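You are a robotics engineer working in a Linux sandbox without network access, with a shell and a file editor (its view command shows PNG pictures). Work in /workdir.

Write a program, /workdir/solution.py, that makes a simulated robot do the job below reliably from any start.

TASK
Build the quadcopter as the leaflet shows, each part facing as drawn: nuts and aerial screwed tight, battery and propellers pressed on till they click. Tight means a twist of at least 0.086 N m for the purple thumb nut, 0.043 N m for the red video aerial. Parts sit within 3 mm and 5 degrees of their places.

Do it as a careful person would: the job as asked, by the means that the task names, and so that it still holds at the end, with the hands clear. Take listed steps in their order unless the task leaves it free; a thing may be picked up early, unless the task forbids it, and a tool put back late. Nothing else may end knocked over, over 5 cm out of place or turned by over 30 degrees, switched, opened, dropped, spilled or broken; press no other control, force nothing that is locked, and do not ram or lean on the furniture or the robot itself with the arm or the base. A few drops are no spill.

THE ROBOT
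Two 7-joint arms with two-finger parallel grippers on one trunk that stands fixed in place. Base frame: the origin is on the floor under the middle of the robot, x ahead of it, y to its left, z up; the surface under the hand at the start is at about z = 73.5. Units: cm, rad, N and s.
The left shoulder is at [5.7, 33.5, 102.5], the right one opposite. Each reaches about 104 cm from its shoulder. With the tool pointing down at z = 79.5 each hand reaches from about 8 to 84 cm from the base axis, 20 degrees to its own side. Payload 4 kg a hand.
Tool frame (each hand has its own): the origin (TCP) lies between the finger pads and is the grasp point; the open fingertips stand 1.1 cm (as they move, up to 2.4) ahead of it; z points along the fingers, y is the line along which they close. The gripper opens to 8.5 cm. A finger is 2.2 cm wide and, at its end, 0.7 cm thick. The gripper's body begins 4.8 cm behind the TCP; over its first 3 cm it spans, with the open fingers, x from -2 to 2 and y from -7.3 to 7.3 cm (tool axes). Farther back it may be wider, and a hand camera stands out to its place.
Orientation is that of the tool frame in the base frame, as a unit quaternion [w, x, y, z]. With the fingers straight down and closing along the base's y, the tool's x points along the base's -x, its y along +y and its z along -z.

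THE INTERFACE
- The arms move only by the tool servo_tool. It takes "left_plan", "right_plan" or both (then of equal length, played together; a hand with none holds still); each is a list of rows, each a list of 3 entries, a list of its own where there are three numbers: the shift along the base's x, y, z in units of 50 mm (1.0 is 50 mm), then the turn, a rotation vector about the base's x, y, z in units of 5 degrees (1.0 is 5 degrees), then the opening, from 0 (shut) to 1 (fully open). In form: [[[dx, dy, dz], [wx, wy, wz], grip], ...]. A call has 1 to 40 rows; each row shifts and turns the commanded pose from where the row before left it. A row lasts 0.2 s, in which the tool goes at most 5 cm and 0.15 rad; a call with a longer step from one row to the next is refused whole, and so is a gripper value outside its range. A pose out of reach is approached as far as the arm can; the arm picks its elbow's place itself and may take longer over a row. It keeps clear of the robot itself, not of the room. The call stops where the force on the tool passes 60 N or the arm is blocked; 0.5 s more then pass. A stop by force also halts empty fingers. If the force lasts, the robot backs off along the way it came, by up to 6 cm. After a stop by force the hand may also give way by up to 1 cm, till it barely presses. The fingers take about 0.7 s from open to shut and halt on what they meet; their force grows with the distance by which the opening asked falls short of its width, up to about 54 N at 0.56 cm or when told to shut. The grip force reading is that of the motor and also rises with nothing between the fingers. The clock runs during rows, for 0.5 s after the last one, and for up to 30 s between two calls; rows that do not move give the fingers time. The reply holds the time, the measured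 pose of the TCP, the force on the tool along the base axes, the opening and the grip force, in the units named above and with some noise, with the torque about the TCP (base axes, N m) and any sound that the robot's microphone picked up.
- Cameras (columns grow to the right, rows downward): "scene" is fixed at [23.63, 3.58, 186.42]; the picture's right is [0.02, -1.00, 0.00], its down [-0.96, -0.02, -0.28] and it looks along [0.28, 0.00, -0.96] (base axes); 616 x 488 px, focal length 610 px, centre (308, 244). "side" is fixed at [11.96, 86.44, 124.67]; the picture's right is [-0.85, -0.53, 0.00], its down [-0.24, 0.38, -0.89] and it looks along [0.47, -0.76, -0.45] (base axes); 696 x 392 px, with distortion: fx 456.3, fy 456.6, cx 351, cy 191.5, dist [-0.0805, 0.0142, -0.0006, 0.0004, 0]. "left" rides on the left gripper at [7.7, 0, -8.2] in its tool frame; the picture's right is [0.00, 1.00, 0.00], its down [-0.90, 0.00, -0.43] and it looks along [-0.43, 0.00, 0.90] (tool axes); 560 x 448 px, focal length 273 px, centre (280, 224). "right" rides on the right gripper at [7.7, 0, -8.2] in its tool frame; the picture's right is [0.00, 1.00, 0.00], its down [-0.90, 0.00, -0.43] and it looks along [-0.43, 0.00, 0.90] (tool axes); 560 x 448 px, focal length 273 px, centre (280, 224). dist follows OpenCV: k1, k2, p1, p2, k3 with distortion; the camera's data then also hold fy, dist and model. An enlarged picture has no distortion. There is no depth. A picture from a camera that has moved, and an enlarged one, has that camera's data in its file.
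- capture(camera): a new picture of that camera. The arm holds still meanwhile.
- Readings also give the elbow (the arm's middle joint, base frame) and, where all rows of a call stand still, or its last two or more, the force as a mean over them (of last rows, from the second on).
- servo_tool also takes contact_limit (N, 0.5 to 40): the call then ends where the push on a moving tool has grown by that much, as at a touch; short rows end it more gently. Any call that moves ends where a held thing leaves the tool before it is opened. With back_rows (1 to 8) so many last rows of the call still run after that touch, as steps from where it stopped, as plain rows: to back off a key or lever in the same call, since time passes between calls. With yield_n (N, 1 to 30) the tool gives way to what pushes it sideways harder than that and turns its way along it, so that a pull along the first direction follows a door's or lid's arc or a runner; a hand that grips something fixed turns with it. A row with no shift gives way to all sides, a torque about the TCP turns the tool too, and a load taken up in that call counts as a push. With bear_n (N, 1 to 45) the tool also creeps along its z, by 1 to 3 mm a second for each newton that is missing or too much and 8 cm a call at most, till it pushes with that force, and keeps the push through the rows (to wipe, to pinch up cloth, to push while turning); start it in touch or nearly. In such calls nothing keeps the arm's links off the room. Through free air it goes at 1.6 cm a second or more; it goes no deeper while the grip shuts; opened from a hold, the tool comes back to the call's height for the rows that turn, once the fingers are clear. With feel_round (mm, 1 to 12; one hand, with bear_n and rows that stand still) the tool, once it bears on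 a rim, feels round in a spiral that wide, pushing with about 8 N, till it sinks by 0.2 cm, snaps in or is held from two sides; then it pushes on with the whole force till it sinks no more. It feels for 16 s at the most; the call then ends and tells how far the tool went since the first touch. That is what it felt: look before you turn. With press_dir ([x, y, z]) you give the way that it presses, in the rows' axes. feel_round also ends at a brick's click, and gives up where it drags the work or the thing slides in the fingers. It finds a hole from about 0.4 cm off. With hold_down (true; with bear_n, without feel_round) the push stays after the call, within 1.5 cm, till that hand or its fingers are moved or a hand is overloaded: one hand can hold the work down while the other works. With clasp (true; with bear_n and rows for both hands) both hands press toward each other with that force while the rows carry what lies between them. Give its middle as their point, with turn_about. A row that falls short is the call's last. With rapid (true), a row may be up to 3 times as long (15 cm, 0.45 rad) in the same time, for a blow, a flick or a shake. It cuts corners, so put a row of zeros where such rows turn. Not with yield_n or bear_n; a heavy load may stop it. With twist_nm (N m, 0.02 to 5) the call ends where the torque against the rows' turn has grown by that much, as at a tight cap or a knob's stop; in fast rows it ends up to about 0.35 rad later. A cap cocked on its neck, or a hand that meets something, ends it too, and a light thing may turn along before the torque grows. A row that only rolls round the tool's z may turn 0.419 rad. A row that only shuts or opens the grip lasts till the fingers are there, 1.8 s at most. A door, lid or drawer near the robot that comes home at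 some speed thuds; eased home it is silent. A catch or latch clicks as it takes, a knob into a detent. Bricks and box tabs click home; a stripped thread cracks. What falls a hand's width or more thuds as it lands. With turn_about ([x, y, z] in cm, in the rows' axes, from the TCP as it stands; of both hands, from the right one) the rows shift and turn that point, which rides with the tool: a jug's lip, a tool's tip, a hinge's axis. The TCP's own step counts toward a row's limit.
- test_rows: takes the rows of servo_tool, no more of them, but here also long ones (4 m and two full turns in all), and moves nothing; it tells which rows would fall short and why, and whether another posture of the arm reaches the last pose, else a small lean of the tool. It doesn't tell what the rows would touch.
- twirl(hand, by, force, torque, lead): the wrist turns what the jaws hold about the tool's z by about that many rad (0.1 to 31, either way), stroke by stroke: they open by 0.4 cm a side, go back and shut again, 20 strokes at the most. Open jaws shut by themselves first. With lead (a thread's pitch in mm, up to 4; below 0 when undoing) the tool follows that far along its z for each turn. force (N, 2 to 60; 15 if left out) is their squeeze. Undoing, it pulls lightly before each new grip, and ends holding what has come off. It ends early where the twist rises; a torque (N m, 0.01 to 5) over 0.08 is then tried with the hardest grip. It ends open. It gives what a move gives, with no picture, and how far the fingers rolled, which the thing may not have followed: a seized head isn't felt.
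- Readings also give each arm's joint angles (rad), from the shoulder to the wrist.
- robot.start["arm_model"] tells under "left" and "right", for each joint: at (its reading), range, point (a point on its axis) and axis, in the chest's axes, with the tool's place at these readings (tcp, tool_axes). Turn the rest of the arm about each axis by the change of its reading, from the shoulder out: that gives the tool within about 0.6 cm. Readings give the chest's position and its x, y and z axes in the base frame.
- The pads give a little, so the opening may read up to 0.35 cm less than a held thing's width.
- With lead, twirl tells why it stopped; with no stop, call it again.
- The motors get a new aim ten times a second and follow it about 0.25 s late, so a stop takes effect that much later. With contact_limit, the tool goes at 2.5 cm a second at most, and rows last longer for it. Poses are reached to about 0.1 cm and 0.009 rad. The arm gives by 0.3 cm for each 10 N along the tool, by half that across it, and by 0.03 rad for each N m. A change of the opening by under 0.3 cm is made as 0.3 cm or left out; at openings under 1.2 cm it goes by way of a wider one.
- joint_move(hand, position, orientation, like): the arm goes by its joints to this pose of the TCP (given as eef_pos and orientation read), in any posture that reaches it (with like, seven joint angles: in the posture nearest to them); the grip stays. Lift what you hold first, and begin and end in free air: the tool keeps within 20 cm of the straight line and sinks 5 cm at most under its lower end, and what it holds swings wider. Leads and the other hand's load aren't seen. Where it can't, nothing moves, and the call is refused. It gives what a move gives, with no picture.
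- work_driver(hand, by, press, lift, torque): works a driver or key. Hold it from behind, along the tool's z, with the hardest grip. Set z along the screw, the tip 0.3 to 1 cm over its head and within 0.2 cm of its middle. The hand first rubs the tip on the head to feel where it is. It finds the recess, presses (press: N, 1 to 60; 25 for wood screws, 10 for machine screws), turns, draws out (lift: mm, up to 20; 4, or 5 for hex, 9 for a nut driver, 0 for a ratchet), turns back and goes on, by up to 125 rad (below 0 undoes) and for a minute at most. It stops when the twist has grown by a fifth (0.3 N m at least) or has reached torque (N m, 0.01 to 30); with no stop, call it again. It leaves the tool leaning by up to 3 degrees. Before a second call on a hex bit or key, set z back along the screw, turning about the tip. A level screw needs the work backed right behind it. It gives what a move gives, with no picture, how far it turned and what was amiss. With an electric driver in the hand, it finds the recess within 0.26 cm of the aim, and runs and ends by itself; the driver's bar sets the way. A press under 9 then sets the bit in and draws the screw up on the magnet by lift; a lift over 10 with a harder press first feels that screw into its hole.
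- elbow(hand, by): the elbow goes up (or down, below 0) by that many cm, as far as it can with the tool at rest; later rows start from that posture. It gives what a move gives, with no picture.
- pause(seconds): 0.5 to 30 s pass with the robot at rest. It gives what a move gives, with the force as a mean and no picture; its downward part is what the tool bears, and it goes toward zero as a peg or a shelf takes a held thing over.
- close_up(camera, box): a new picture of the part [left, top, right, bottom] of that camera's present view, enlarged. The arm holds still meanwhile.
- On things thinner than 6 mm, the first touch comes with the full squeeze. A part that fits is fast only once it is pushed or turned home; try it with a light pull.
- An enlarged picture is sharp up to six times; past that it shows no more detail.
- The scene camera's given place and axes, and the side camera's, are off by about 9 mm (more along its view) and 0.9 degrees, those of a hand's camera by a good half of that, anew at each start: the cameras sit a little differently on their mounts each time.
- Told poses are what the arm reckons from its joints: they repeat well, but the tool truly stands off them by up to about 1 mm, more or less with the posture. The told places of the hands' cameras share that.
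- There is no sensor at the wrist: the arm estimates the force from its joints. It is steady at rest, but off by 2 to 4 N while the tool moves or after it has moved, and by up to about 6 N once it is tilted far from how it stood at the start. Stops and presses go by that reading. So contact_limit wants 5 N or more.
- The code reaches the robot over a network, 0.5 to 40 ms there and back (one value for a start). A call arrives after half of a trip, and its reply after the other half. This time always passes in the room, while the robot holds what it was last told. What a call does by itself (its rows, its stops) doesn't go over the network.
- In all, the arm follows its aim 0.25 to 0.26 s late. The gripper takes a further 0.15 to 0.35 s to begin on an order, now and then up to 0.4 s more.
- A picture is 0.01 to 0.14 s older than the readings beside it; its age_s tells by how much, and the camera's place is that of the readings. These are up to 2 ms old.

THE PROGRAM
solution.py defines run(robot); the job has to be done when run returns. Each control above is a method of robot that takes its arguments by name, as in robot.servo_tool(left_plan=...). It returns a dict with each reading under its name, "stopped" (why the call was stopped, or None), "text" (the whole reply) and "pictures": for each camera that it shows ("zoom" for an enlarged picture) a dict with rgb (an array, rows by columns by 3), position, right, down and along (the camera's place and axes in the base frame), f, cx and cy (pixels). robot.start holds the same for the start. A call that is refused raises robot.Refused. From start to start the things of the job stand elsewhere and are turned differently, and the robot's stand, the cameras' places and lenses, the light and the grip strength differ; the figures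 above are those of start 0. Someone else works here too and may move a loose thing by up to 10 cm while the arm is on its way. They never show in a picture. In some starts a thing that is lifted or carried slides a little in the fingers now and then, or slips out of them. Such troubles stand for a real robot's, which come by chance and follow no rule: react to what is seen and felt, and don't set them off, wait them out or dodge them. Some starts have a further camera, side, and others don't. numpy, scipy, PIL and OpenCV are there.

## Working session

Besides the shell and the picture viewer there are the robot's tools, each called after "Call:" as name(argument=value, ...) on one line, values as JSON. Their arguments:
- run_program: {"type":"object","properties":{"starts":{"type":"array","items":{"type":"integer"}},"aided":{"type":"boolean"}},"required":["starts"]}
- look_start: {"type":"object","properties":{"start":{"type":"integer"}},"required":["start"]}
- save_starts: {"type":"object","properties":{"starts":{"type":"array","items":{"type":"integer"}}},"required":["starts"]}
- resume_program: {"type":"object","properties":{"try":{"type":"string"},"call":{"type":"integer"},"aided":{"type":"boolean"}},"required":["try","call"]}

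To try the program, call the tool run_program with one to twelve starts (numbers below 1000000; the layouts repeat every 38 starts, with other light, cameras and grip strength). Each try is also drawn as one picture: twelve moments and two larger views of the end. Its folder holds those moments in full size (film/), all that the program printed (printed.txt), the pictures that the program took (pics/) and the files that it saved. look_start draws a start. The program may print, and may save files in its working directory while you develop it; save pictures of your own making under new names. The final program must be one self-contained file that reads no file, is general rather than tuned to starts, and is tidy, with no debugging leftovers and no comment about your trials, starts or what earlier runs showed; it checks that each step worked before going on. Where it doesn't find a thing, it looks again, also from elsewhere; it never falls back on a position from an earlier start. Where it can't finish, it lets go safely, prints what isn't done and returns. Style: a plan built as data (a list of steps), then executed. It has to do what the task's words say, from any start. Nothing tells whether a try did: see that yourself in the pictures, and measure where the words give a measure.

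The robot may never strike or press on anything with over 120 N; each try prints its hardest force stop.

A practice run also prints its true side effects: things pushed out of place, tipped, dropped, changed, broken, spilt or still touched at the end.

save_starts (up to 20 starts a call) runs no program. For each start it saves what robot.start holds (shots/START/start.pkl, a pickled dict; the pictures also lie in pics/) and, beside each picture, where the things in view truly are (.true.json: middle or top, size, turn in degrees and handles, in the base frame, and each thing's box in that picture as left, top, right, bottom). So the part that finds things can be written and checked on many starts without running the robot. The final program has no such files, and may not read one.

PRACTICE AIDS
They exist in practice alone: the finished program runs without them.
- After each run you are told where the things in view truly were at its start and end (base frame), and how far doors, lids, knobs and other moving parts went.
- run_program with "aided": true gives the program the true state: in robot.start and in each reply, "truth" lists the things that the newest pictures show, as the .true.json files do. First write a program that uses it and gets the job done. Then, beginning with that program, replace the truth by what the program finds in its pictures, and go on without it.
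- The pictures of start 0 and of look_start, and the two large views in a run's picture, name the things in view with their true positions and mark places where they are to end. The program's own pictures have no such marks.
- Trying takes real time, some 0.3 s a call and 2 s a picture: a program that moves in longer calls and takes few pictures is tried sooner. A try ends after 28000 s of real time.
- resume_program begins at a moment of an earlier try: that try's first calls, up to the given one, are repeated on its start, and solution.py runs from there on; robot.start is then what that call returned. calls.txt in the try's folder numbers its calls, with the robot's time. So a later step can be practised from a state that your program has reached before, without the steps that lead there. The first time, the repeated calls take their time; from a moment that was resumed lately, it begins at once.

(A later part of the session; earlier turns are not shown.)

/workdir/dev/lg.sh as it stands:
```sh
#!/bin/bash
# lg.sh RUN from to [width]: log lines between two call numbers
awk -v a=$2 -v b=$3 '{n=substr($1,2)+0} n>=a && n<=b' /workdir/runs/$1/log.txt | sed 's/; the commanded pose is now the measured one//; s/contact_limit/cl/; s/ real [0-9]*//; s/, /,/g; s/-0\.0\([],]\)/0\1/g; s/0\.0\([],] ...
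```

```bash
cd /workdir && cat dev/show.py dev/show1.py dev/st.py; cat src/i_choose.py
```

```text
"""show.py RUN n1 n2 ... : overlay of the fits on pictures n (append 'r' for raw)"""
import os
exec(open('/workdir/dev/lib.py').read())
KN={k.name:k for k,_ in INVENTORY}
def rundir(r): return sorted(glob.glob(f'/workdir/runs/{r}*'))[0] if not os.path.isdir(f'/workdir/runs/{r}') else f'/workdir/runs/{r}'
import os
def getview(d,n):
    m=pickle.load(open(f'{d}/v/{n}.pkl','rb')); T=m['told']
    v=View(dict(rgb=cv2.imread(f'{d}/v/{n}.png')[...,::-1].copy(),position=T[:3,3],right=T[:3,0],down=T[:3,1],along=T[:3,2],f=m['f'],cx=m['centre'][0]+.5,cy=m['centre'][1]+.5))
    v.camera=m['camera']; v.tool=m['tool']; v.width=m['width']; v.n=n; return v
def getfits(d):
    out=[]
    if os.path.exists(f'{d}/fits.pkl'):
      with open(f'{d}/fits.pkl','rb') as f:
        while True:
            try: out.append(pickle.load(f))
            except EOFError: break
    return out
def sh(x): return KN[x].shape if isinstance(x,str) else Shape([Solid(r,p) for r,p in x])
if __name__=='__main__':
    d=rundir(sys.argv[1]); F=getfits(d); ims=[]
    for a in sys.argv[2:]:
        n=int(a.rstrip('r')); v=getview(d,n); im=cv2.resize((255*(v.rgb/255.)**0.8).astype(np.uint8),None,fx=1,fy=1)
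        if not a.endswith('r'):
            last={f['name']:f for f in F if f['n']==n}
            for f in last.values(): im=draw(v,sh(f['shape']),f['pose'],[(sh(s),T) for s,T in f['others']],im=im)
        ims.append(im)
    montage(ims,'/workdir/dev/m.png',min(3,len(ims)) if len(ims)!=4 else 2,None,sys.argv[2:])
"""show1.py RUN:n[r] ... : first fit's result on each picture, cropped to the part"""
import os
exec(open('/workdir/dev/show.py').read().split("if __name__")[0])
ims=[]
for a in sys.argv[1:]:
    r,n=a.split(':'); raw=n.endswith('r'); refit=n.endswith('f'); n=int(n.rstrip('rf')); d=f'/workdir/runs/{r}'; v=getview(d,n); f=[f for f in getfits(d) if f['n']==n][0]
    shape=KN[f['name']].shape if f['name'] in KN else sh(f['shape']); oth=[(sh(s),T) for s,T in f['others']]; T=f['pose']
    if refit: r=fit([v],shape,f['guess'],oth,f['slack'],f['span'],v.tool if f['who']=='measure_load' else np.eye(4)); T=r.pose; print(a,round(r.score,2))
    u=v.project(apply(T,shape.points)); c=(u.min(0)+u.max(0))/2; h=min(224,(u.max(0)-u.min(0)).max()/2+12); z=max(1,int(round(224/h)))
    im=cv2.resize((255*(v.rgb/255.)**0.8).astype(np.uint8),None,fx=z,fy=z,interpolation=cv2.INTER_CUBIC)
    if not raw: im=draw(v,shape,T,oth,im=im,zoom=z)
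    ims.append(cv2.resize(cv2.getRectSubPix(im,(int(2*h*z),)*2,tuple(map(float,c*z))),(400,400),interpolation=cv2.INTER_AREA))
montage(ims,'/workdir/dev/m.png',4,None,sys.argv[1:])
exec(open('/workdir/dev/lib.py').read())
class R: pass
def builder(path):
    st=pickle.load(open(path,'rb')); r=R(); r.start={**pickle.load(open('/workdir/shots/0/start.pkl','rb')),**st['start']}
    b=Builder(r)
    b.site=st['site']; b.bench.table=st['table']; b.bench.floor=floor_around(st['table']),UPRIGHT
    for p,(T,on) in zip(b.bench.parts,st['parts']): p.placed=T; p.base=b.bench.base if on else None
    b.bench.built={k:b.bench.parts[i] for k,i in st['built'].items()}
    b.bench.remodel()
    for h,d in zip(b.hands,st['hands']): h.__dict__.update(d)
    return b
# ----------------------------------------------------------------------------
# Choosing: grasps, places to set things down, and the place to build.
# ----------------------------------------------------------------------------

LEANS = (0, 12, -12, 24, -24, 35, -35, 45, -45, 52, -52)
LEAST_ROOM = 0.12
STAND_OFF = shift(z=-4.5)
RAKE_OPENING, RAKE_LENGTH = 0.8, 8.0


@dataclass
class Transfer:
    """A way to take a part somewhere; the hold is the tool's pose in the part's frame."""
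    part: Part
    hand: Hand
    grip: Grip
    hold: np.ndarray
    opening: float
    goal: np.ndarray
    cost: float


def lean_of(T):
    return np.degrees(np.arccos(np.clip(-T[..., 2, 2], -1, 1)))


def holds_on(grips, T, leans):
    """The grips, tool poses (in the part's frame) and drawbacks with which a part can be taken up.

    A leaning finger dips one corner, so it holds the part near that corner, and deeper if it can.
    """
    for grip in grips:
        point = apply(T, grip.point)
        for across in (T[:3, :3] @ line for line in grip.level_lines(T)):
            ahead = unit(np.cross(across, UP))
            frame = inverse(T) @ pose(np.column_stack([ahead, across, np.cross(ahead, across)]), point)
            deepest = point[2] - TABLE - 0.2 - abs(across[2]) * (grip.width / 2 + 1.5)
            for lean in leans:
                sine, cosine = np.sin(np.radians(lean)), np.cos(np.radians(lean))
                aside = np.clip(sine, -0.5, 0.5)
                for depth in {min(deepest, grip.depth + more) for more in ((0, 0.6) if lean else (0,))}:
                    beyond = (depth - (1.1 - abs(aside)) * abs(sine)) / cosine
                    if beyond > -0.05:
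                        hold = frame @ turn("y", -lean) @ DOWN @ shift(-aside, 0, beyond - fingertip(grip.width))
                        yield grip, hold, grip.drawback + max(0, 0.35 - beyond)


def room_to_grip(bench, part, T, grip, hold, opening):
    """The least gap around the hand, open and shut, when it is at a part in this pose."""
    tool, gap = T @ hold, 1.0
    for width in (opening, grip.width + 0.3):
        form = form_of_hand(width)
        heights = apply(tool, form.points)[:, 2] - TABLE
        if heights.min() < 0.1 or heights[form.points[:, 2] < -3].min() < 0.8:
            return -1.0
        if form.gap(apply(inverse(hold), part.kind.cloud), 0.1) < 0.03:
            return -1.0
        gap = bench.room(form, tool, [part], gap)
    return gap


def best_transfer(bench, hands, part, start, goals, straight):
    """The cheapest way to take a part from a pose to one of the goals, or None.

    If it is to go straight onto the drone, the tool has to point down, best with its camera over the drone.
    """
    grips = [grip for grip in part.kind.grips if grip.drawback <= 1 or not straight]
    holds = list(holds_on(grips, start, (0,) if straight else LEANS))
    if not holds or not len(goals):
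        return None
    grips, in_part, drawbacks = map(np.array, zip(*holds))
    picks, places = start @ in_part, np.array(goals)[:, None] @ in_part
    turning = np.arccos(np.clip(((places[..., :3, :3] * picks[:, :3, :3]).sum((-1, -2)) - 1) / 2, -1, 1))
    tips, half_widths = np.array([(fingertip(grip.width), grip.width / 2 + 1) for grip in grips]).T
    x, y, z, height = np.moveaxis(places[..., 2, :], -1, 0)
    barred = (height + tips * z - 1.1 * abs(x) - half_widths * abs(y) < TABLE) | (lean_of(places) > (2 if straight else 62))
    awkward = drawbacks + 0.05 * turning + (lean_of(picks) + lean_of(places)) / 80 + np.where(barred, np.inf, 0)
    inward = (bench.base.pose[:3, 3] - goals[0][:3, 3]) * (1, 1, 0)
    if straight and np.linalg.norm(inward) > 3:
        awkward += 0.02 * (np.linalg.norm(inward) - places[..., :3, 0] @ inward)
    strains = np.array([np.broadcast_arrays(*(np.maximum(hand.strain(T), hand.strain(T @ STAND_OFF)) for T in (picks, places)))
                        for hand in hands])
    costs = awkward + np.where(strains.max(1) > 1, np.inf, 0.5 * (strains ** 2).sum(1))

    @lru_cache(None)
    def room_at_start(k):
        grip, hold = grips[k], in_part[k]
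        openings = [min(FULL_OPENING, grip.width + more) for more in (1.5, 0.8)]
        rooms = [room_to_grip(bench, part, start, grip, hold, opening) for opening in openings]
        return (rooms[0], openings[0]) if rooms[0] >= min(0.5, rooms[1]) else (rooms[1], openings[1])

    best = None
    for index in np.argsort(costs, axis=None)[:3000]:
        h, g, k = np.unravel_index(index, costs.shape)
        if costs[h, g, k] >= (best.cost - 0.05 if best else np.inf):
            break
        grip, hold, (room, opening) = grips[k], in_part[k], room_at_start(k)
        if room > LEAST_ROOM:
            room = min(room, room_to_grip(bench, part, goals[g], grip, hold, grip.width + 0.7))
            cost = costs[h, g, k] + max(0, 0.6 - room)
            if room > LEAST_ROOM and (best is None or cost < best.cost):
                best = Transfer(part, hands[h], grip, hold, opening, goals[g], cost)
    return best


def gap_to_drone(sites, points):
    """How far points lie from the finished drone's arms and body, for sites given as (x, y, yaw)."""
    sites = np.asarray(sites, float)
    local = (points[:, :2] @ [1, 1j] - (sites[..., :2] @ [1, 1j])[..., None]) * np.exp(-1j * np.radians(sites[..., 2:] + 45))
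    along, aside = np.maximum(abs(local.real), abs(local.imag)), np.minimum(abs(local.real), abs(local.imag))
    return np.minimum(np.hypot(np.maximum(along - STUD - MOTOR, 0), aside) - 1.6, abs(local) - 8.2)


def in_the_way(sites, part, T):
    """Whether a loose part in this pose hampers the building, or could no longer be taken up."""
    grip = apply(T, [part.kind.grips[0].point])
    wide_berth = 8.0 if part.kind.period == 120 else 4.0
    return ((gap_to_drone(sites, apply(T, part.kind.cloud[::25])).min(-1) < 1.5)
            | (gap_to_drone(sites, grip)[..., 0] < wide_berth))


def best_site(bench, hands):
    """Where to build, as (x, y, yaw): where the fewest things have to be moved beforehand."""
    here = (*bench.base.pose[:2, 3], yaw_of(bench.base.pose))
    sites = np.array([here, *product(range(36, 72, 2), range(-30, 31, 2), here[2] + np.arange(-45, 45, 15))])
    moved = np.arange(len(sites)) > 0
    motors = (sites[:, :2] @ [1, 1j])[:, None] + (STUD + MOTOR) * np.exp(1j * np.radians(sites[:, 2:] + CORNERS))
    motors = np.stack([motors.real, motors.imag], -1)
    shoulders = np.array([hand.shoulder[:2] for hand in hands])
    to_motors = np.linalg.norm(motors - shoulders[:, None, None], axis=-1)
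    to_middle = np.linalg.norm(sites[:, :2] - shoulders[:, None], axis=-1)
    reaches_motors = (to_motors.max(-1) < 69) & (to_motors.min(-1) > 30)
    reaches_body = (to_middle < 61) & (to_middle > 37)

    cost = moved * (1.0 + 0.01 * np.linalg.norm(sites[:, :2] - here[:2], axis=1) + 0.001 * abs(sites[:, 2] - here[2]))
    takes = np.linalg.norm(here[:2] - shoulders, axis=1) < 73
    cost += moved * ~(takes[:, None] & (to_middle < 69)).any(0)
    cost += 0.05 * np.maximum(0, to_middle.min(0) - 55)
    cost += 50 * ((to_motors.min(0).max(-1) > 68) | ~reaches_body.any(0) | (inland(bench.table, motors).min(-1) < 5))
    for part in bench.known([bench.base]):
        if part.kind is LEAFLET:
            cost += 50 * (gap_to_drone(sites, part.cloud[part.cloud[:, 2] < TABLE + 1]).min(-1) < 6)
        elif part.kind is STAND:
            cost += 50 * (gap_to_drone(sites, part.cloud[::25]).min(-1) < 2)
        else:
            takes = np.linalg.norm(part.middle[:2] - shoulders, axis=1) < 70
            delivers = takes[:, None] & (reaches_motors if part.kind.period == 120 else reaches_body)
            hampers = in_the_way(sites, part, part.pose) & (moved | (part.kind not in EARLY))
            cost += np.maximum(hampers, 0.8 * ~delivers.any(0))
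    return sites[cost.argmin()]


def free_spots(bench, hands, part, site):
    """Places with room for a part at any yaw, the best first."""
    spots = np.array(list(product(range(28, 80, 2), range(-56, 57, 2))), float)
    size = np.linalg.norm(part.kind.cloud[:, :2] - part.shape.middle[:2], axis=1).max()
    others = np.concatenate([other.cloud[::8] for other in bench.known([part])])
    room = cKDTree(others[others[:, 2] < TABLE + 8, :2]).query(spots)[0] - size
    clear = gap_to_drone(site, spots) > max(size + 2, 8.5 if part.kind.period == 120 else 5)
    reach = np.array([np.linalg.norm(spots - hand.shoulder[:2], axis=1) for hand in hands])
    cost = (0.3 * np.maximum(0, 6 - room) + 0.03 * np.linalg.norm(spots - part.middle[:2], axis=1)
            + 0.1 * np.maximum(0, abs(reach - 51).min(0) - 11))
    order = [k for k in np.argsort(cost) if clear[k] and room[k] > 1.5 and inland(bench.table, spots[k]) > size + 3]
    chosen = []
    for spot in spots[order]:
        if all(np.linalg.norm(spot - other) > 5 for other in chosen):
            chosen.append(spot)
    return chosen


def resting(kind, spot, rest=UPRIGHT):
    """The poses of a part at rest on a spot."""
    foot = np.r_[apply(rest, kind.shape.middle)[:2], apply(rest, kind.shape.points)[:, 2].min() * (tilt_of(rest) > 1)]
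    return [flat(*spot, yaw, TABLE) @ shift(*-foot) @ rest for yaw in range(0, 360, 15)]


def tippings(part, tilt):
    """The ways to tilt a part by so much from upright that, let go of on the table, it ends more upright than it is."""
    lines = {tuple(line.round(3)) for grip in part.kind.grips for line in grip.level_lines(part.pose) if line[2] == 0}
    angles = np.arange(tilt + 6, 181, 2)
    for line in map(unit, sorted(lines)):
        ups = Rotation.from_rotvec(np.outer(angles, line), degrees=True).as_matrix()[:, 2]
        heights = ((part.kind.cloud.mean(0) - part.shape.points) @ ups.T).max(0)
        if angles[np.diff(heights, append=np.inf) > 0][0] < tilt_of(part.pose) - 40:
            yield from_step(np.r_[0, 0, 0, np.radians(tilt) * line])


def best_relay(bench, hands, part, site, seats):
    """A way to set a part down upright on a free spot from which it can go to its seat, or else toward that."""
    def transfer(start, spot, rests=(UPRIGHT,)):
        return best_transfer(bench, hands, part, start, [T for rest in rests for T in resting(part.kind, spot, rest)], False)

    spots = free_spots(bench, hands, part, site)
    options = (transfer(part.pose, spot) for spot in spots)
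    options = list(islice((way for way in options if way and best_transfer(bench, hands, part, way.goal, seats, True)), 3))
    if options:
        return options[np.argmin([option.cost + 0.1 * k for k, option in enumerate(options)])]
    middle = np.mean([hand.shoulder[:2] for hand in hands], 0) + (42, 0)
    spots = sorted(spots, key=lambda spot: np.linalg.norm(spot - middle))[:8]
    for tilt, spot in product([0, *range(10, int(tilt_of(part.pose)) - 50, 10)], spots):
        option = transfer(part.pose, spot, tippings(part, tilt) if tilt else [UPRIGHT])
        if option:
            return option
    for spot in spots:
        goals = resting(part.kind, spot, pose(part.pose[:3, :3]))
        goals = [T for T in goals[::2] if transfer(T, spot)] or goals[3:14]
        option = best_transfer(bench, hands, part, part.pose, goals, False)
        if option:
            return option
    return None


def can_be_taken(bench, hands, part, T):
    return best_transfer(bench, hands, part, T, [T], False) is not None


def best_rake(bench, hands, part):
    """A way to draw a part over the table with the fingertips, as (hand, first tool pose, shift), or None."""
    form, cloud = form_of_hand(RAKE_OPENING), part.cloud
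    options = []
    for hand, turned, lean, aside in product(hands, np.arange(-180, 180, 22.5), (0, 24, -24, 40, -40), (0, 1.5, -1.5)):
        outward = np.degrees(np.arctan2(*(part.middle - hand.shoulder)[1::-1])) + turned
        tool = tool_at(part.middle + aside * heading(outward + 90), outward + 180 * (lean < 0), lean)
        tool = shift(z=max(TABLE, cloud[:, 2].min()) + 0.25 - apply(tool, form.points)[:, 2].min()) @ tool
        while hand.strain(tool) < 2 and form.gap(apply(inverse(tool), cloud), 0.5) < 0.5:
            tool = shift(*0.5 * heading(outward)) @ tool
        way = -RAKE_LENGTH * heading(outward)
        if hand.strain(tool) < 0.95 and inland(bench.table, part.middle + way) > part.shape.radius:
            options.append((hand.strain(tool) + abs(turned) / 60 + abs(aside) / 4, hand, tool, way))
    for _, hand, tool, way in sorted(options, key=lambda option: option[0]):
        stages = [shift(*share * way) for share in np.linspace(0, 1, 6)]
        if (all(bench.room(form, stage @ tool, [part]) > 0.2 for stage in stages)
                and all(bench.room(part.shape, stage @ part.pose, [part]) > 0 for stage in stages[3:])):
            return hand, tool, way
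    return None


def best_berth(bench, hand, site):
    """Where to put a load down again: where it came from, if that was on the table, or else on a free spot."""
    part, origin = hand.load, hand.origin
    if apply(origin, part.shape.points)[:, 2].min() < TABLE + 0.6 and bench.room(part.shape, origin, [part]) > 0.3:
        return origin
    goals = [resting(part.kind, spot, pose(origin[:3, :3]))[0] for spot in free_spots(bench, [hand], part, site)[:6]]
    return min(goals, key=lambda T: hand.strain(T @ inverse(hand.load_pose)), default=origin)
```

```bash
cd /workdir && python dev/show1.py 035_start44:527 035_start44:531 035_start44:537 035_start44:541 035_start44:587 2>&1 | tail -3; dev/lg.sh 035_start44 585 585 1200 | grep -E "WORLD|TRUTH" | cut -c1-1200
```

```text
    r,n=a.split(':'); raw=n.endswith('r'); refit=n.endswith('f'); n=int(n.rstrip('rf')); d=f'/workdir/runs/{r}'; v=getview(d,n); f=[f for f in getfits(d) if f['n']==n][0]
                                                                                                                                   ~~~~~~~~~~~~~~~~~~~~~~~~~~~~~~~~~~~~^^^
IndexError: list index out of range
[585] WORLD leaflet[87.7,3.4,7.0] bottom plate[50.3,0.3,140] yellow propeller[40.2,-13.3,90.6] yellow propeller[60,-29.7,3.8] blue propeller[45.8,-32.7,7.1] blue propeller[66.0,-44.0,59.7] battery[68.9,-15.3,-144.8] aerial[44.3,-12.2,86.6] stand[66.2,36.7,-0.2]
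```

```bash
cd /workdir && python dev/show.py 035_start44 527r 531r 535r 537r 541r 587r 2>&1 | tail -3
```

```text
(no output)
```

View /workdir/dev/m.png

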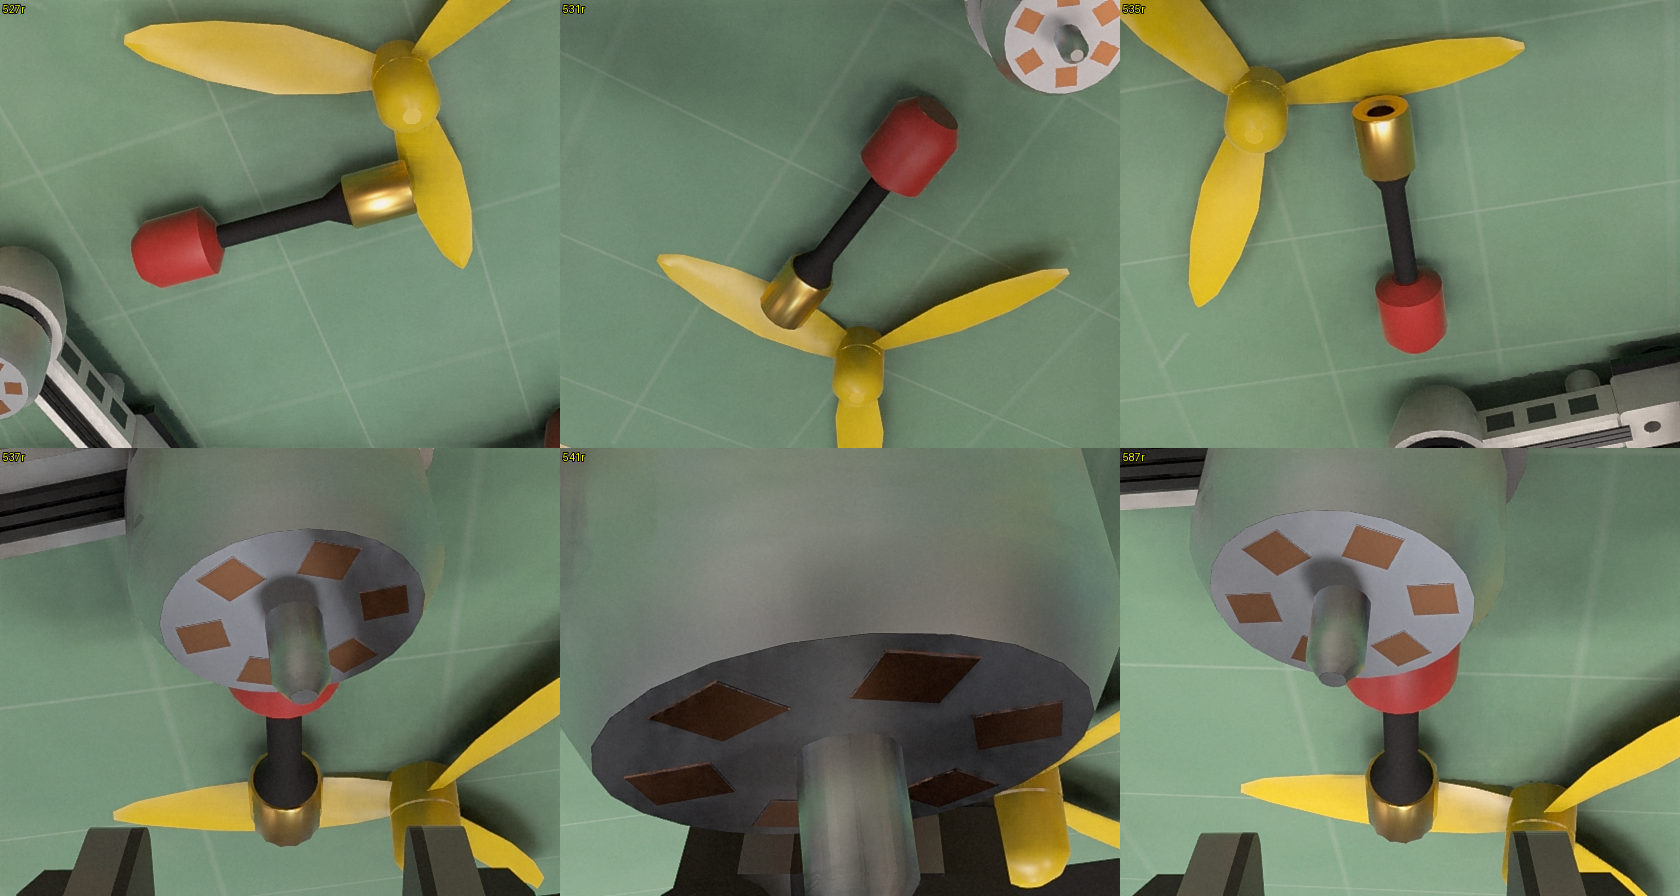

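```bash
cd /workdir && grep -E "WORLD" runs/035_start44/log.txt | cut -c1-700 | head -4; cat src/f_hand.py src/h_bench.py
```

```text
[55] WORLD leaflet[87.7, 3.4, 7.0] bottom plate[59.1, 11.1, -177.4] top plate[53.2, 54.3, -173.8] yellow propeller[40.4, -13.3, 85.1] yellow propeller[60.0, -29.7, 3.8] blue propeller[45.8, -32.7, 7.1] blue propeller[54.9, -11.4, 52.7] battery[68.9, -15.3, -144.9] red arm[42.5, 31.9, -76.2] red arm[36.4, 27.2, -87.5] white arm[57.2, 23.0, -2.0] white arm[57.5, 31.1, 148.2] driver board[40.6, 13.7, -164.9] flight controller[49.6, -1.3, 134.4] aerial[80.1, 32.4, -59.7] stand[66.2, 36.7, -0.2] camera[39.6, 5.8, -59.3] thumb nut[78.2, 36.4, -6.3] thumb nut[81.1, 41.5, -7.8] thumb nut[75.5, 39.8, 6.3] thumb nut[41.3, 40.7, 2.0]
[325] WORLD leaflet[87.7, 3.4, 7.0] bottom plate[50.4, -0.6, 145.1] yellow propeller[40.3, -13.3, 85.1] yellow propeller[60.0, -29.7, 3.7] blue propeller[45.8, -32.7, 7.1] blue propeller[66.0, -44.0, 59.7] battery[68.9, -15.3, -144.8] aerial[80.2, 32.4, -59.5] stand[66.2, 36.7, -0.2] thumb nut[78.2, 36.4, -9.1] thumb nut[81.0, 41.5, -11.1] thumb nut[56.9, 12.7, 2.1]
[370] WORLD leaflet[87.7, 3.4, 7.0] bottom plate[50.4, -0.7, 145.0] yellow propeller[40.3, -13.5, 85.2] yellow propeller[60.0, -29.7, 3.8] blue propeller[45.8, -32.7, 7.1] blue propeller[66.0, -44.0, 59.7] battery[68.9, -15.3, -144.8] aerial[80.2, 32.4, -59.2] stand[66.2, 36.7, -0.2] thumb nut[68.1, 27.9, -14.9] thumb nut[81.1, 41.5, -17.2] thumb nut[57.0, 12.7, 1.5]
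[585] WORLD leaflet[87.7, 3.4, 7.0] bottom plate[50.3, 0.3, 140.0] yellow propeller[40.2, -13.3, 90.6] yellow propeller[60.0, -29.7, 3.8] blue propeller[45.8, -32.7, 7.1] blue propeller[66.0, -44.0, 59.7] battery[68.9, -15.3, -144.8] aerial[44.3, -12.2, 86.6] stand[66.2, 36.7, -0.2]
# ----------------------------------------------------------------------------
# The hands: reach, motion and pictures.
# ----------------------------------------------------------------------------

DOWN = turn("y", 180)
FULL_OPENING = 8.5
CAMERA_MOUNT = pose([[0, -0.9026, -0.4305], [1, 0, 0], [0, -0.4305, 0.9026]], (7.695, 0, -8.084))
UPPER_ARM, FOREARM, WRIST = 42.1, 31.4, 31.0
EASY_POSTURE = [-0.2, 0.5, -0.8, 1.3, 0.3, 1.4, 2.5]


@lru_cache(None)
def whole_hand(tenths):
    return Shape(gripper(tenths / 10) + wrist())


def form_of_hand(width):
    return whole_hand(round(10 * width))


@lru_cache(None)
def fingers(tenths):
    """The gripper as it hides things from its own camera."""
    return Shape(gripper(tenths / 10, 0.06))


class Trouble(Exception):
    """A step did not go as planned."""


def tool_at(place, yaw, lean=0.0):
    """A tool pointing down; a lean tips it away from its camera's side, which goes down."""
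    return shift(*place) @ turn("z", yaw) @ turn("y", -lean) @ DOWN


def lean_and_yaw(T):
    """Split a tool's orientation into a lean (rotation vector) and a yaw."""
    axis = np.cross(-UP, T[:3, 2])
    lean = unit(axis) * np.arctan2(np.linalg.norm(axis), -T[2, 2])
    return lean, yaw_of(from_step(np.r_[0, 0, 0, -lean]) @ T @ DOWN)


class Hand:
    def __init__(self, robot, name, readings):
        self.robot, self.name, self.readings = robot, name, readings
        self.side = 1 if name == "left" else -1
        self.shoulder = np.add(robot.start["chest position"], robot.start["arm_model"][name]["point"][1])
        self.opening = min(FULL_OPENING, self.width)
        self.correction = np.eye(4)
        self.bias = np.zeros(3)
        self.shunned = []
        self.parked = False
        self.clicked = False
        self.load, self.load_pose, self.grip, self.origin = None, None, None, None

    def reading(self, key):
        return self.readings[f"{self.name}_{key}"]

    @property
    def width(self):
        return self.reading("grip_width")

    @property
    def tool(self):
        rotation = Rotation.from_quat(np.roll(self.reading("orientation"), -1)).as_matrix()
        return pose(rotation, self.reading("eef_pos") + self.bias)

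    @property
    def mount(self):
        return CAMERA_MOUNT @ self.correction

    def send(self, control, **arguments):
        reply = getattr(self.robot, control)(**arguments)
        self.readings.update(reply)
        self.clicked |= any(sound in str(reply.get("heard")) for sound in ("snap", "click"))
        return reply

    # Reach

    def bearing(self, T):
        return np.degrees(np.arctan2(*(apply(T, (0, 0, -WRIST)) - self.shoulder)[1::-1]))

    def posture(self, T):
        """The arm's stretch, the wrist's bend and its roll for tool poses, with the elbow up."""
        to_wrist = T[..., :3, 3] - WRIST * T[..., :3, 2] - self.shoulder
        stretch = np.linalg.norm(to_wrist, axis=-1, keepdims=True)
        ahead = to_wrist / stretch
        along = np.minimum(UPPER_ARM, (stretch ** 2 + UPPER_ARM ** 2 - FOREARM ** 2) / (2 * stretch))
        elbow = ahead * along + unit(UP - ahead * ahead[..., 2:]) * np.sqrt(UPPER_ARM ** 2 - along ** 2)
        x, y, z = np.einsum("...ji,...j->i...", T[..., :3, :3], unit(to_wrist - elbow))
        return stretch[..., 0], np.degrees(np.arccos(np.clip(z, -1, 1))), np.degrees(np.arctan2(y, x))

    def strain(self, T):
        """How awkward tool poses are for the arm: 0 when easy, above 1 when out of reach."""
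        stretch, bend, roll = self.posture(T)
        limits = [(stretch - 63) / 9, (35 - stretch) / 8, (bend - 98) / 14, (25 - bend) / 15, (abs(roll) - 130) / 28]
        for failed, strain in self.shunned:
            limits.append(strain * (np.abs(T - failed)[..., :3, :] * [10, 10, 10, 1] < 3).all((-1, -2)))
        return np.maximum(0, np.max(limits, 0))

    # Motion

    def route(self, start, goal, fineness=1.0):
        """Poses from start to goal, turning the way that keeps the wrist within its range, and slow on the way down."""
        (lean0, yaw0), (lean1, yaw1) = lean_and_yaw(start), lean_and_yaw(goal)
        roll0 = self.posture(start)[2]
        if np.allclose(start, self.tool, atol=1e-6):
            measured = -self.side * np.degrees(self.reading("joint angles")[6])
            roll0 = measured + wrap(roll0 - measured)
        expected = self.posture(goal)[2] - roll0 + wrap(self.bearing(goal) - self.bearing(start))
        spin = expected + wrap(yaw1 - yaw0 - expected)
        if abs(wrap(spin)) < 10:
            spin = wrap(spin)
        way = goal[:3, 3] - start[:3, 3]
        angle = abs(spin) + np.degrees(np.linalg.norm(lean1 - lean0))
        descent = -way[2] * (goal[2, 3] < TABLE + 14)
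        count = max(1, int(np.ceil(max(np.linalg.norm(way) / 3.5, angle / 7.5, descent / 1.2) / fineness)))
        return [from_step(np.r_[start[:3, 3] + s * way, lean0 + s * (lean1 - lean0)])
                @ turn("z", yaw0 + s * spin) @ DOWN for s in np.arange(1, count + 1) / count]

    def row(self, step=(0, 0, 0), rotation=(0, 0, 0)):
        return [[float(d) / 5 for d in step], [float(np.degrees(w)) / 5 for w in rotation],
                float(np.clip(self.opening / FULL_OPENING, 0, 1))]

    def play(self, rows, **options):
        for first in range(0, len(rows), 40):
            reply = self.send("servo_tool", **{f"{self.name}_plan": rows[first:first + 40]}, **options)
            if reply["stopped"]:
                break
        return reply

    def go(self, *goals, **options):
        """Move through the goals; whether it got there undisturbed."""
        poses = [self.tool]
        for goal in goals:
            poses += self.route(poses[-1], goal)
        rows = [self.row(b[:3, 3] - a[:3, 3], to_step(b @ inverse(a))[3:]) for a, b in zip(poses, poses[1:])]
        return not self.play(rows, **options)["stopped"]

    def slide(self, way, stride=2.0, **options):
        """Move straight by a vector, in rows of that length."""
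        count = max(1, int(np.ceil(np.linalg.norm(way) / stride)))
        return self.play([self.row(np.asarray(way) / count)] * count, **options)

    def unwind(self, height):
        """Rise to a height, and there bring the joints into the posture that has the most reach."""
        self.go(shift(z=height - self.tool[2, 3]) @ self.tool)
        self.parked = False
        with suppress(self.robot.Refused):
            self.send("joint_move", hand=self.name, position=[45, 32 * self.side, height],
                      orientation=[0, 0, 1, 0], like=EASY_POSTURE)

    def miss(self, goal):
        """By how much the tool is off a pose, turns counted at a lever of 5 cm."""
        step = to_step(inverse(goal) @ self.tool)
        return max(np.linalg.norm(step[:3]), 5 * np.linalg.norm(step[3:]))

    def set_opening(self, width):
        self.opening = width
        self.play([self.row()])

    def bear(self, force, rows=5):
        """Push along the tool's axis; a force of 1 eases off again."""
        self.play([self.row()] * rows, bear_n=force)

    # Pictures

    def aimed_at(self, point, yaw, lean, distance):
        """The tool pose from which the camera looks straight at a point."""
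        T = tool_at(point, yaw, lean)
        return T @ shift(*-apply(self.mount, (0, 0, distance)))

    def shoot(self, middle, share):
        """An enlarged picture; its middle and its size are given as shares of the whole."""
        size = np.array(self.robot.start["pictures"][self.name]["rgb"].shape[1::-1])
        half = np.clip(share, 1 / 6, 0.99) / 2
        middle = np.clip(middle, half, 1 - half)
        box = np.clip(np.round([(middle - half) * size, (middle + half) * size], 1), 0, size)
        picture = self.robot.close_up(camera=self.name, box=box.ravel().tolist())["pictures"]["zoom"]
        view = View(picture, self.correction)
        view.tool, view.fingers = view.told @ inverse(CAMERA_MOUNT), fingers(round(10 * self.width))
        self.bias = view.tool[:3, 3] - self.reading("eef_pos")
        return view

    def shoot_at(self, points, margin=0.8):
        """An enlarged picture that just takes in the points."""
        lens = self.robot.start["pictures"][self.name]
        size = np.array(lens["rgb"].shape[1::-1], float)
        local = apply(inverse(self.tool @ self.mount), points)
        depth = np.maximum(local[:, 2:], 2.0)
        pixels, pad = (lens["cx"], lens["cy"]) + lens["f"] * local[:, :2] / depth, lens["f"] * margin / depth
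        low, high = np.clip((pixels - pad).min(0) / size, 0, 1), np.clip((pixels + pad).max(0) / size, 0, 1)
        return self.shoot((low + high) / 2, (high - low).max())

    def calibrate(self, sightings, shape):
        """Correct the camera's mount so that the sightings (view, pose) of one thing on the table agree."""
        corners = shape.points[::max(1, len(shape.points) // 40)]
        seen = [(view.told, apply(inverse(view.camera) @ T, corners)) for view, T in sightings]

        def errors(values):
            truth = sightings[0][1].copy()
            truth = flat(*truth[:2, 3] + values[6:8], yaw_of(truth) + values[8], TABLE)
            gaps = []
            for told, local in seen:
                expected = apply(inverse(told @ from_step(values[:6])) @ truth, corners)
                gaps.append((expected[:, :2] / expected[:, 2:] - local[:, :2] / local[:, 2:]) * 20)
            return np.r_[np.ravel(gaps), 0.1 * values[:3], 5 * values[3:6]]

        solution = least_squares(errors, np.zeros(9), loss="soft_l1", f_scale=0.05)
        self.correction = from_step(solution.x[:6])
        return np.sqrt(np.mean(solution.fun ** 2))


# ----------------------------------------------------------------------------
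# The bench: where everything is, and where there is room.
# ----------------------------------------------------------------------------

ON_TABLE = (1.5, 1.5, 0.01, 0.03, 0.03, 20)


class Part:
    """A thing with its pose, None while that is not known; a mounted part rides on the base."""

    def __init__(self, kind):
        self.kind, self.shape = kind, kind.shape
        self.base, self.placed = None, None

    @property
    def pose(self):
        if self.base is None:
            return self.placed
        return None if self.base.pose is None else self.base.pose @ self.placed

    @pose.setter
    def pose(self, T):
        self.placed = T if self.base is None else inverse(self.base.pose) @ T

    def ride_on(self, base):
        T, self.base = self.pose, base
        self.pose = T

    @property
    def middle(self):
        return apply(self.pose, self.shape.middle)

    @property
    def cloud(self):
        return apply(self.pose, self.kind.cloud)


class Bench:
    def __init__(self):
        self.parts = [Part(kind) for kind, count in INVENTORY for _ in range(count)]
        self.leaflet, self.base = self.parts[:2]
        self.built = {BASE: self.base}
        self.drone = self.whole = BOTTOM
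        self.table, self.floor = None, None

    def known(self, but=()):
        return [part for part in self.parts if part.pose is not None and part not in but]

    def loose(self):
        return [part for part in self.known([self.base]) if part.kind.grips and part.base is None]

    def perched(self):
        """The part that is on the drone but not yet mounted, if any."""
        return next((part for part in self.parts if part.base and part not in self.built.values()), None)

    def near(self, place, distance, but=()):
        return [part for part in self.known(but) if np.linalg.norm(part.middle - place) < distance + part.shape.radius]

    def scene(self, place, distance, but=()):
        return [(part.shape, part.pose) for part in self.near(place, distance, but)]

    def remodel(self):
        """Put together how the drone looks as far as it is built, and how with all that is on it."""
        def joined(parts):
            return Kind("drone", [*BOTTOM.shape.solids,
                                  *(solid.moved(part.placed) for part in parts if part.base for solid in part.shape.solids)])
        self.drone = joined(self.built.values())
        self.whole = joined(self.parts) if self.perched() else self.drone

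    def looks_of(self, part):
        return self.whole if part is self.base else part.kind

    def pieces_of(self, part):
        return [other for other in self.parts if part in (other, other.base)]

    def missing(self):
        return [part for part in self.parts if part.base is None and part.pose is None]

    def room(self, form, T, but=(), within=3.0):
        """The least gap between a shape and the things around it; the leaflet is given a wide berth."""
        gap = within
        for part in self.near(apply(T, form.middle), form.radius + within, but):
            berth = 1.0 if part.kind is LEAFLET else 0.0
            gap = min(gap, form.gap(apply(inverse(T) @ part.pose, part.kind.cloud), gap + berth) - berth)
        return gap

    def neighbours(self, form, T, within, but=()):
        """The loose parts that come near a shape, the nearest first."""
        gaps = {part: form.gap(apply(inverse(T), part.cloud), within) for part in self.loose() if part not in but}
        return sorted((part for part in gaps if gaps[part] < within), key=gaps.get)

    def confirm(self, views):
        """Measure the things anew where they were thought to be, and forget those that aren't there."""
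        for part in [self.base, *self.loose()]:
            if part.pose is not None:
                merit, T = self.trial(views, self.looks_of(part), part.pose, 1.0)
                part.pose = T if merit > (0.2 if part is self.base else 0.35) else None

    def identify(self, views, wanted):
        """Find the wanted parts in the views, among the things that are not yet accounted for."""
        for part in wanted:
            part.pose = None
        screen = None if self.leaflet.pose is None else apply(self.leaflet.pose, LEAFLET.shape.points)
        chart = Chart(views, self.table, screen)
        taken = chart.covered(np.concatenate([np.zeros((1, 3))] + [part.cloud for part in self.known([self.leaflet])]), 0.35)
        for kind in dict.fromkeys(map(self.looks_of, wanted)):
            missing = [part for part in wanted if self.looks_of(part) is kind]
            proposals = chart.matches(kind.pattern, taken, len(missing) + 5)
            trials = [self.trial(views, kind, guess, score) for score, guess in proposals]
            for score, T in sorted(trials, key=lambda trial: -trial[0]):
                if missing and score > 0.25 and taken[chart.cells(apply(T, kind.cloud))].mean() < 0.55:
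                    missing.pop().pose = T
                    taken |= chart.covered(apply(T, kind.cloud), 0.35)

    def trial(self, views, kind, guess, score):
        """Fit a proposal to the views that show it best; its merit and its pose."""
        def merit(view):
            shown = view.inside(view.project(apply(guess, kind.shape.points))).mean()
            return shown - 0.5 * abs(unit(view.eye - guess[:3, 3])[2] - 0.87)
        outcomes = []
        for view in sorted(views, key=merit)[-3:]:
            if merit(view) > max(map(merit, views)) - 0.3:
                found = fit([view], kind.shape, guess, [self.floor], ON_TABLE, 1.0)
                outcomes.append((np.sqrt(score) * found.score * likeness(view, kind.shape, found.pose), found.pose))
        return max(outcomes, key=lambda outcome: outcome[0])
```

```bash
cd /workdir && grep TROUBLE runs/035_start65/log.txt; dev/lg.sh 035_start65 618 648 230 | grep -v "TRUTH" | head -70
```

```text
[190] TROUBLE the white arm slipped out of the fingers
[456] TROUBLE the fingers did not get hold of the aerial
[645] TROUBLE the rear left propeller does not sit right
[699] TROUBLE the rear left propeller does not sit right
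[753] TROUBLE the rear left propeller does not sit right
[794] TROUBLE the fingers did not get hold of the yellow propeller
[846] TROUBLE the rear left propeller does not sit right
[899] TROUBLE the rear left propeller does not sit right
[952] TROUBLE the rear left propeller does not sit right
[1004] TROUBLE the rear left propeller does not sit right
[618] r 5 {'bear_n': 20} t1814 p[55.8,-21.43,80.98] e[0,0,0] w1.4 F[-3.2,0.9,20.2] T0.2
[619] r 5 {'bear_n': 33} t1816 p[55.84,-21.4,80.95] e[0,0,0] w1.4 F[-7.1,-0.5,32.9] T0.22
[620] r 5 {'bear_n': 45} t1817 p[55.86,-21.38,80.82] e[0,0,0] w1.4 F[-10.6,-2.0,44.3] T0.28 heard: snap
[621] r 8 {'bear_n': 1} t1819 p[55.79,-21.45,80.88] e[0,0,0] w1.4 F[1.8,0.3,1.1] T0.13
[622] r 1  t1820 p[55.7,-21.39,80.87] e[-0.09,0.06,-0.01] w2.11 F[1.7,3.0,3.0]
[623] r 2  t1821 p[55.76,-21.5,85.41] e[-0.03,-0.01,0.03] w2.11 F[-0.8,1.3,-0.6]
[623] > measure
[624]   fit#624 measure_drone drone score 0.80 n308 d[-0.01,-0.1,0] rot[0,0,0.4]
[624]   fit#624 measure_host red arm score 0.95 n751 d[0,0,0] rot[0,0,0]
[624]   fit#624 measure yellow propeller score 0.95 n759 d[-0.01,0.01,0.08] rot[-0.1,0.1,-0.3]
[624] < seated front right propeller [0.01,0.01,0.08] tilt 0.1 yaw -0.3
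[624] STATE mount front right propeller
[624] > mount rear left propeller
[624] > take yellow propeller[63.7,-44.0,74.6] right lean0/0 open2.9 cost0.01
[625] r 26  t1828 p[62.21,-44.5,81.04] e[-0.09,-0.01,-0.13] w3.92 F[-0.7,2.4,0.7]
[626]   fit#626 spot yellow propeller score 0.94 n990 d[0.03,0,0] rot[0,0,-0.1]
[627] r 2  t1829 p[62.27,-44.52,79.17] e[-0.13,-0.03,-0.16] w2.93 F[0.8,0.8,1.8]
[628] r 3 {'cl': 8} t1831 p[62.33,-44.49,76.71] e[-0.11,-0.02,-0.15] w2.93 F[-0.7,0.5,1.8]
[629] r 1  t1832 p[62.33,-44.49,76.73] e[-0.11,-0.02,-0.13] w1.4 F[-1.0,0.7,2.6]
[630]   fit#630 measure_grasp yellow propeller score 0.94 n806 d[0.01,0,0.03] rot[0,0.1,0.2]
[631] r 1  t1833 p[62.23,-44.43,78.16] e[-0.16,0.05,-0.19] w1.4 F[-0.5,-0.4,-0.4]
[631] < take 1.0
[632] r 26  t1839 p[36.34,-5.75,82.65] e[-0.07,0,-0.24] w1.4 F[-1.2,0.2,1.1]
[632] > line_up
[633]   fit#633 measure_load yellow propeller score 0.93 n579 d[0.01,-0.01,0] rot[-0.3,-0.4,0]
[633]   fit#633 measure_drone drone score 0.93 n372 d[0.11,-0.04,0] rot[0,0,-1.9]
[633]   fit#633 measure_host white arm score 0.96 n785 d[0,0,0] rot[0,0,0]
[634] r 1  t1840 p[36.68,-5.48,82.04] e[-0.03,-0.05,-0.23] w1.4 F[-1.8,-0.1,0.9]
[635]   fit#635 measure_load yellow propeller score 0.94 n593 d[0,0,0.01] rot[0.1,0,0]
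[635]   fit#635 measure_drone drone score 0.94 n366 d[0.01,0,0.01] rot[0,0,0]
[635]   fit#635 measure_host white arm score 0.96 n740 d[-0.01,0.01,0] rot[0,0,0]
[636] r 1  t1841 p[36.63,-5.4,82.11] e[-0.03,-0.04,-0.16] w1.4 F[-1.1,-0.4,0.7]
[637]   fit#637 measure_load yellow propeller score 0.93 n589 d[0,0,0] rot[0,-0.1,0]
[637]   fit#637 measure_drone drone score 0.94 n372 d[-0.02,0.01,0] rot[0,0,0]
[637]   fit#637 measure_host white arm score 0.96 n760 d[0,0,0] rot[0,0,0]
[637] > settle 
[637] > lower right 
[638] r 1  t1842 p[36.62,-5.39,82.09] e[-0.05,-0.02,-0.17] w1.4 F[-1.1,-0.4,0.7]
[639] r 11 {'cl': 8} t1844 p[36.62,-5.33,81.06] e[0,0,0] w1.4 F[-0.1,0.5,1.6] stopped in row 9 (right hand): the force on the tool changed by as much as was asked; the commanded pose now lies on the row's line,as far along as the 
[639] < lower 0.165
[639] < settle 0.165
[639] > press
[640] r 5 {'bear_n': 20} t1846 p[36.62,-5.3,81.01] e[0,0,0] w1.4 F[-2.2,-1.8,20.2] T0.18
[641] r 5 {'bear_n': 33} t1847 p[36.61,-5.33,80.88] e[0,0,0] w1.4 F[-4.5,-4.3,33.8] T0.1 heard: snap
[642] r 8 {'bear_n': 1} t1850 p[36.61,-5.37,80.92] e[0,0,0] w1.4 F[2.5,1.2,1.1] T0.11
[643] r 1  t1851 p[36.59,-5.38,80.91] e[-0.02,-0.01,-0.01] w2.11 F[-0.3,1.1,0.7]
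[644] r 2  t1852 p[36.65,-5.4,85.51] e[-0.02,-0.02,0.09] w2.11 F[-0.4,2.2,-1.8]
[644] > measure
[645]   fit#645 measure_drone drone score 0.93 n353 d[-0.02,-0.01,0] rot[0,0,-0.1]
[645]   fit#645 measure_host white arm score 0.94 n694 d[0,-0.01,0] rot[0,0,0]
[645]   fit#645 measure yellow propeller score 0.95 n760 d[0.01,-0.01,0.06] rot[0,-0.3,5.6]
[645] < seated rear left propeller [0.01,-0.01,0.06] tilt 0.2 yaw 5.6
[645] TROUBLE the rear left propeller does not sit right
[645] > let_go left
[645] > let_go right
[646] r 4  t1853 p[36.68,-5.46,91.45] e[0.01,-0.06,0.04] w2.11 F[-1.1,1.6,-0.2]
[647] r 20  t1858 p[37.96,-54.05,105.51] e[-0.03,-0.11,0.04] w2.11 F[0.1,2.2,-1.3]
[647] > let_go left
[647] > let_go right
[648] > review
```

```bash
cd /workdir && grep -h "seated.*propeller" runs/035_*/log.txt runs/034_*/log.txt runs/033_*/log.txt 2>/dev/null | awk '{print $NF}' | sort -n | tr '\n' ' '; echo; dev/lg.sh 035_start65 680 700 230 | grep -v "TRUTH" | head -70
```

```text
-0.8 -0.7 -0.6 -0.6 -0.6 -0.5 -0.4 -0.4 -0.4 -0.3 -0.3 -0.3 -0.2 -0.1 -0.1 -0.1 -0.0 -0.0 -0.0 0.1 0.1 0.2 0.2 0.2 0.2 0.2 0.2 0.3 0.3 0.3 0.3 0.3 0.3 0.3 0.4 0.4 0.4 0.4 0.6 0.6 0.7 1.1 3.5 3.6 3.6 4.2 4.2 4.3 5.0 5.5 5.6 5.6 5.6 5.6 5.6 5.6 
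[680]   fit#680 measure_drone drone score 0.90 n345 d[0.1,-0.21,0] rot[0,0,-0.3]
[680]   fit#680 measure_host white arm score 0.96 n708 d[0,-0.01,0] rot[0,0,0]
[680]   fit#680 measure yellow propeller score 0.51 n758 d[-0.03,-0.14,-0.26] rot[2.3,-0.6,3.4]
[680]   fit#680 measure yellow propeller score 0.55 n754 d[-0.04,-0.11,0.25] rot[-2.1,-2.3,3.5]
[680]   fit#680 measure yellow propeller score 0.53 n758 d[-0.05,-0.12,0.03] rot[-1.9,-2.8,3.0]
[680]   fit#680 measure yellow propeller score 0.52 n771 d[-0.05,-0.13,-0.24] rot[-1.6,-3.0,2.8]
[680] < seated rear left propeller [-0.07,-0.09,0.55] tilt 3.1 yaw 3.5
[681] l 2  t1919 p[36.6,-5.29,83.94] e[-0.26,-0.14,-0.02] w2.88 F[1.5,3.0,-0.7]
[682] l 3 {'cl': 8} t1920 p[36.55,-5.48,81.46] e[-0.35,-0.18,-0.02] w2.88 F[1.4,3.1,-1.1]
[683] l 1  t1922 p[36.66,-5.42,81.44] e[-0.24,-0.12,-0.04] w1.4 F[1.3,3.5,-1.1]
[684]   fit#684 measure_grasp yellow propeller score 0.48 n812 d[-0.08,-0.14,-0.03] rot[0,-0.2,0.5]
[684]   fit#684 measure_grasp yellow propeller score 0.47 n882 d[0.13,0.1,-0.02] rot[-0.1,-0.2,-1.5]
[684]   fit#684 measure_grasp yellow propeller score 0.34 n767 d[-0.47,-0.09,-0.01] rot[0,-0.1,3.1]
[684]   fit#684 measure_grasp yellow propeller score 0.12 n735 d[-0.27,-0.06,0] rot[0,0,-1.2]
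[684]   fit#684 measure_grasp yellow propeller score 0.11 n700 d[-0.13,0.15,0] rot[0,0,1.8]
[684]   fit#684 measure_grasp yellow propeller score 0.07 n682 d[-0.39,0.08,0] rot[0,0,-0.6]
[684]   fit#684 measure_grasp yellow propeller score 0.04 n703 d[0.18,0.22,0] rot[0,0,-0.3]
[684]   fit#684 measure_grasp yellow propeller score 0.05 n662 d[-0.41,0.18,0] rot[0,0,0.3]
[684]   fit#684 measure_grasp yellow propeller score 0.05 n637 d[0.34,-0.06,0] rot[0,0,-0.1]
[684] > settle 
[684] > lower left 
[685] l 1  t1923 p[36.88,-5.34,81.51] e[-0.26,-0.15,-0.03] w1.4 F[2.2,4.5,0.2]
[686] l 8 {'cl': 8} t1924 p[36.87,-5.34,81.51] e[0,0,0] w1.4 F[1.8,3.3,0.5] stopped in row 4 (left hand): the force on the tool changed by as much as was asked; the commanded pose now lies on the row's line,as far along as the too
[686] < lower 0.521
[687] l 3 {'bear_n': 7,'feel_round': 2} t1942 p[36.9,-5.34,81.49] e[0,0,0] w1.4 F[-1.5,6.5,6.7] T-0.46 the left tool went since the first touch: [0.03,0,-0.01]
[688] l 5 {'bear_n': 1} t1943 p[36.92,-5.36,81.5] e[0,0,0] w1.4 F[-0.6,4.9,1.0] T-0.22
[688] < settle 0.511
[688] > press
[689] l 5 {'bear_n': 20} t1945 p[36.93,-5.36,81.48] e[0,0,0] w1.4 F[-3.8,10.1,19.8] T-0.26
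[690] l 5 {'bear_n': 33} t1946 p[36.95,-5.4,81.48] e[0,0,0] w1.4 F[-5.4,11.8,32.6] T-0.34
[691] l 5 {'bear_n': 45} t1948 p[37.11,-5.55,80.87] e[0,0,0] w1.4 F[-5.9,12.9,44.7] T-0.26
[692] l 5 {'bear_n': 45} t1949 p[37.12,-5.58,80.87] e[0,0,0] w1.4 F[-5.8,13.1,44.6] T-0.24
[693] l 1  t1950 p[37.13,-5.6,80.86] e[0.01,-0.02,0.24] w1.4 F[-6.1,13.8,50]
[694] l 1  t1950 p[37.13,-5.62,80.84] e[0.01,-0.04,0.47] w1.4 F[-7.0,14.8,53.2]
[695] l 1  t1952 p[37.1,-5.61,80.86] e[0,0,0] w1.4 F[-1.0,5.2,1.8] stops so far: 1,the hardest at 61 N stopped in row 1 (left hand): the force on the tool passed its limit at 61 N (the readings are from after the stop)
[696] l 8 {'bear_n': 1} t1954 p[37.1,-5.61,80.86] e[0,0,0] w1.4 F[-2.0,4.1,0.6] T-0.21 stops so far: 1,the hardest at 61 N
[697] l 1  t1955 p[37.28,-5.68,80.89] e[0.18,-0.07,0.03] w2.11 F[0.9,2.0,0.1] stops so far: 1,the hardest at 61 N
[698] l 2  t1956 p[37.1,-5.58,85.44] e[0.01,0.02,0.08] w2.11 F[2.1,1.9,-0.6] stops so far: 1,the hardest at 61 N
[698] > measure
[699]   fit#699 measure_drone drone score 0.90 n313 d[0.33,0.21,0] rot[0,0,1.3]
[699]   fit#699 measure_host white arm score 0.91 n656 d[0,0.01,0] rot[0,0,0]
[699]   fit#699 measure yellow propeller score 0.93 n785 d[0,-0.01,0.03] rot[0.2,0.1,5.5]
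[699] < seated rear left propeller [0,-0.01,0.03] tilt 0.2 yaw 5.5
[699] TROUBLE the rear left propeller does not sit right
[699] > let_go left
[700] l 4  t1957 p[37.13,-5.6,91.49] e[0.04,-0.02,0.07] w2.11 F[1.3,2.3,-0.8] stops so far: 1,the hardest at 61 N
[700] > let_go right
```

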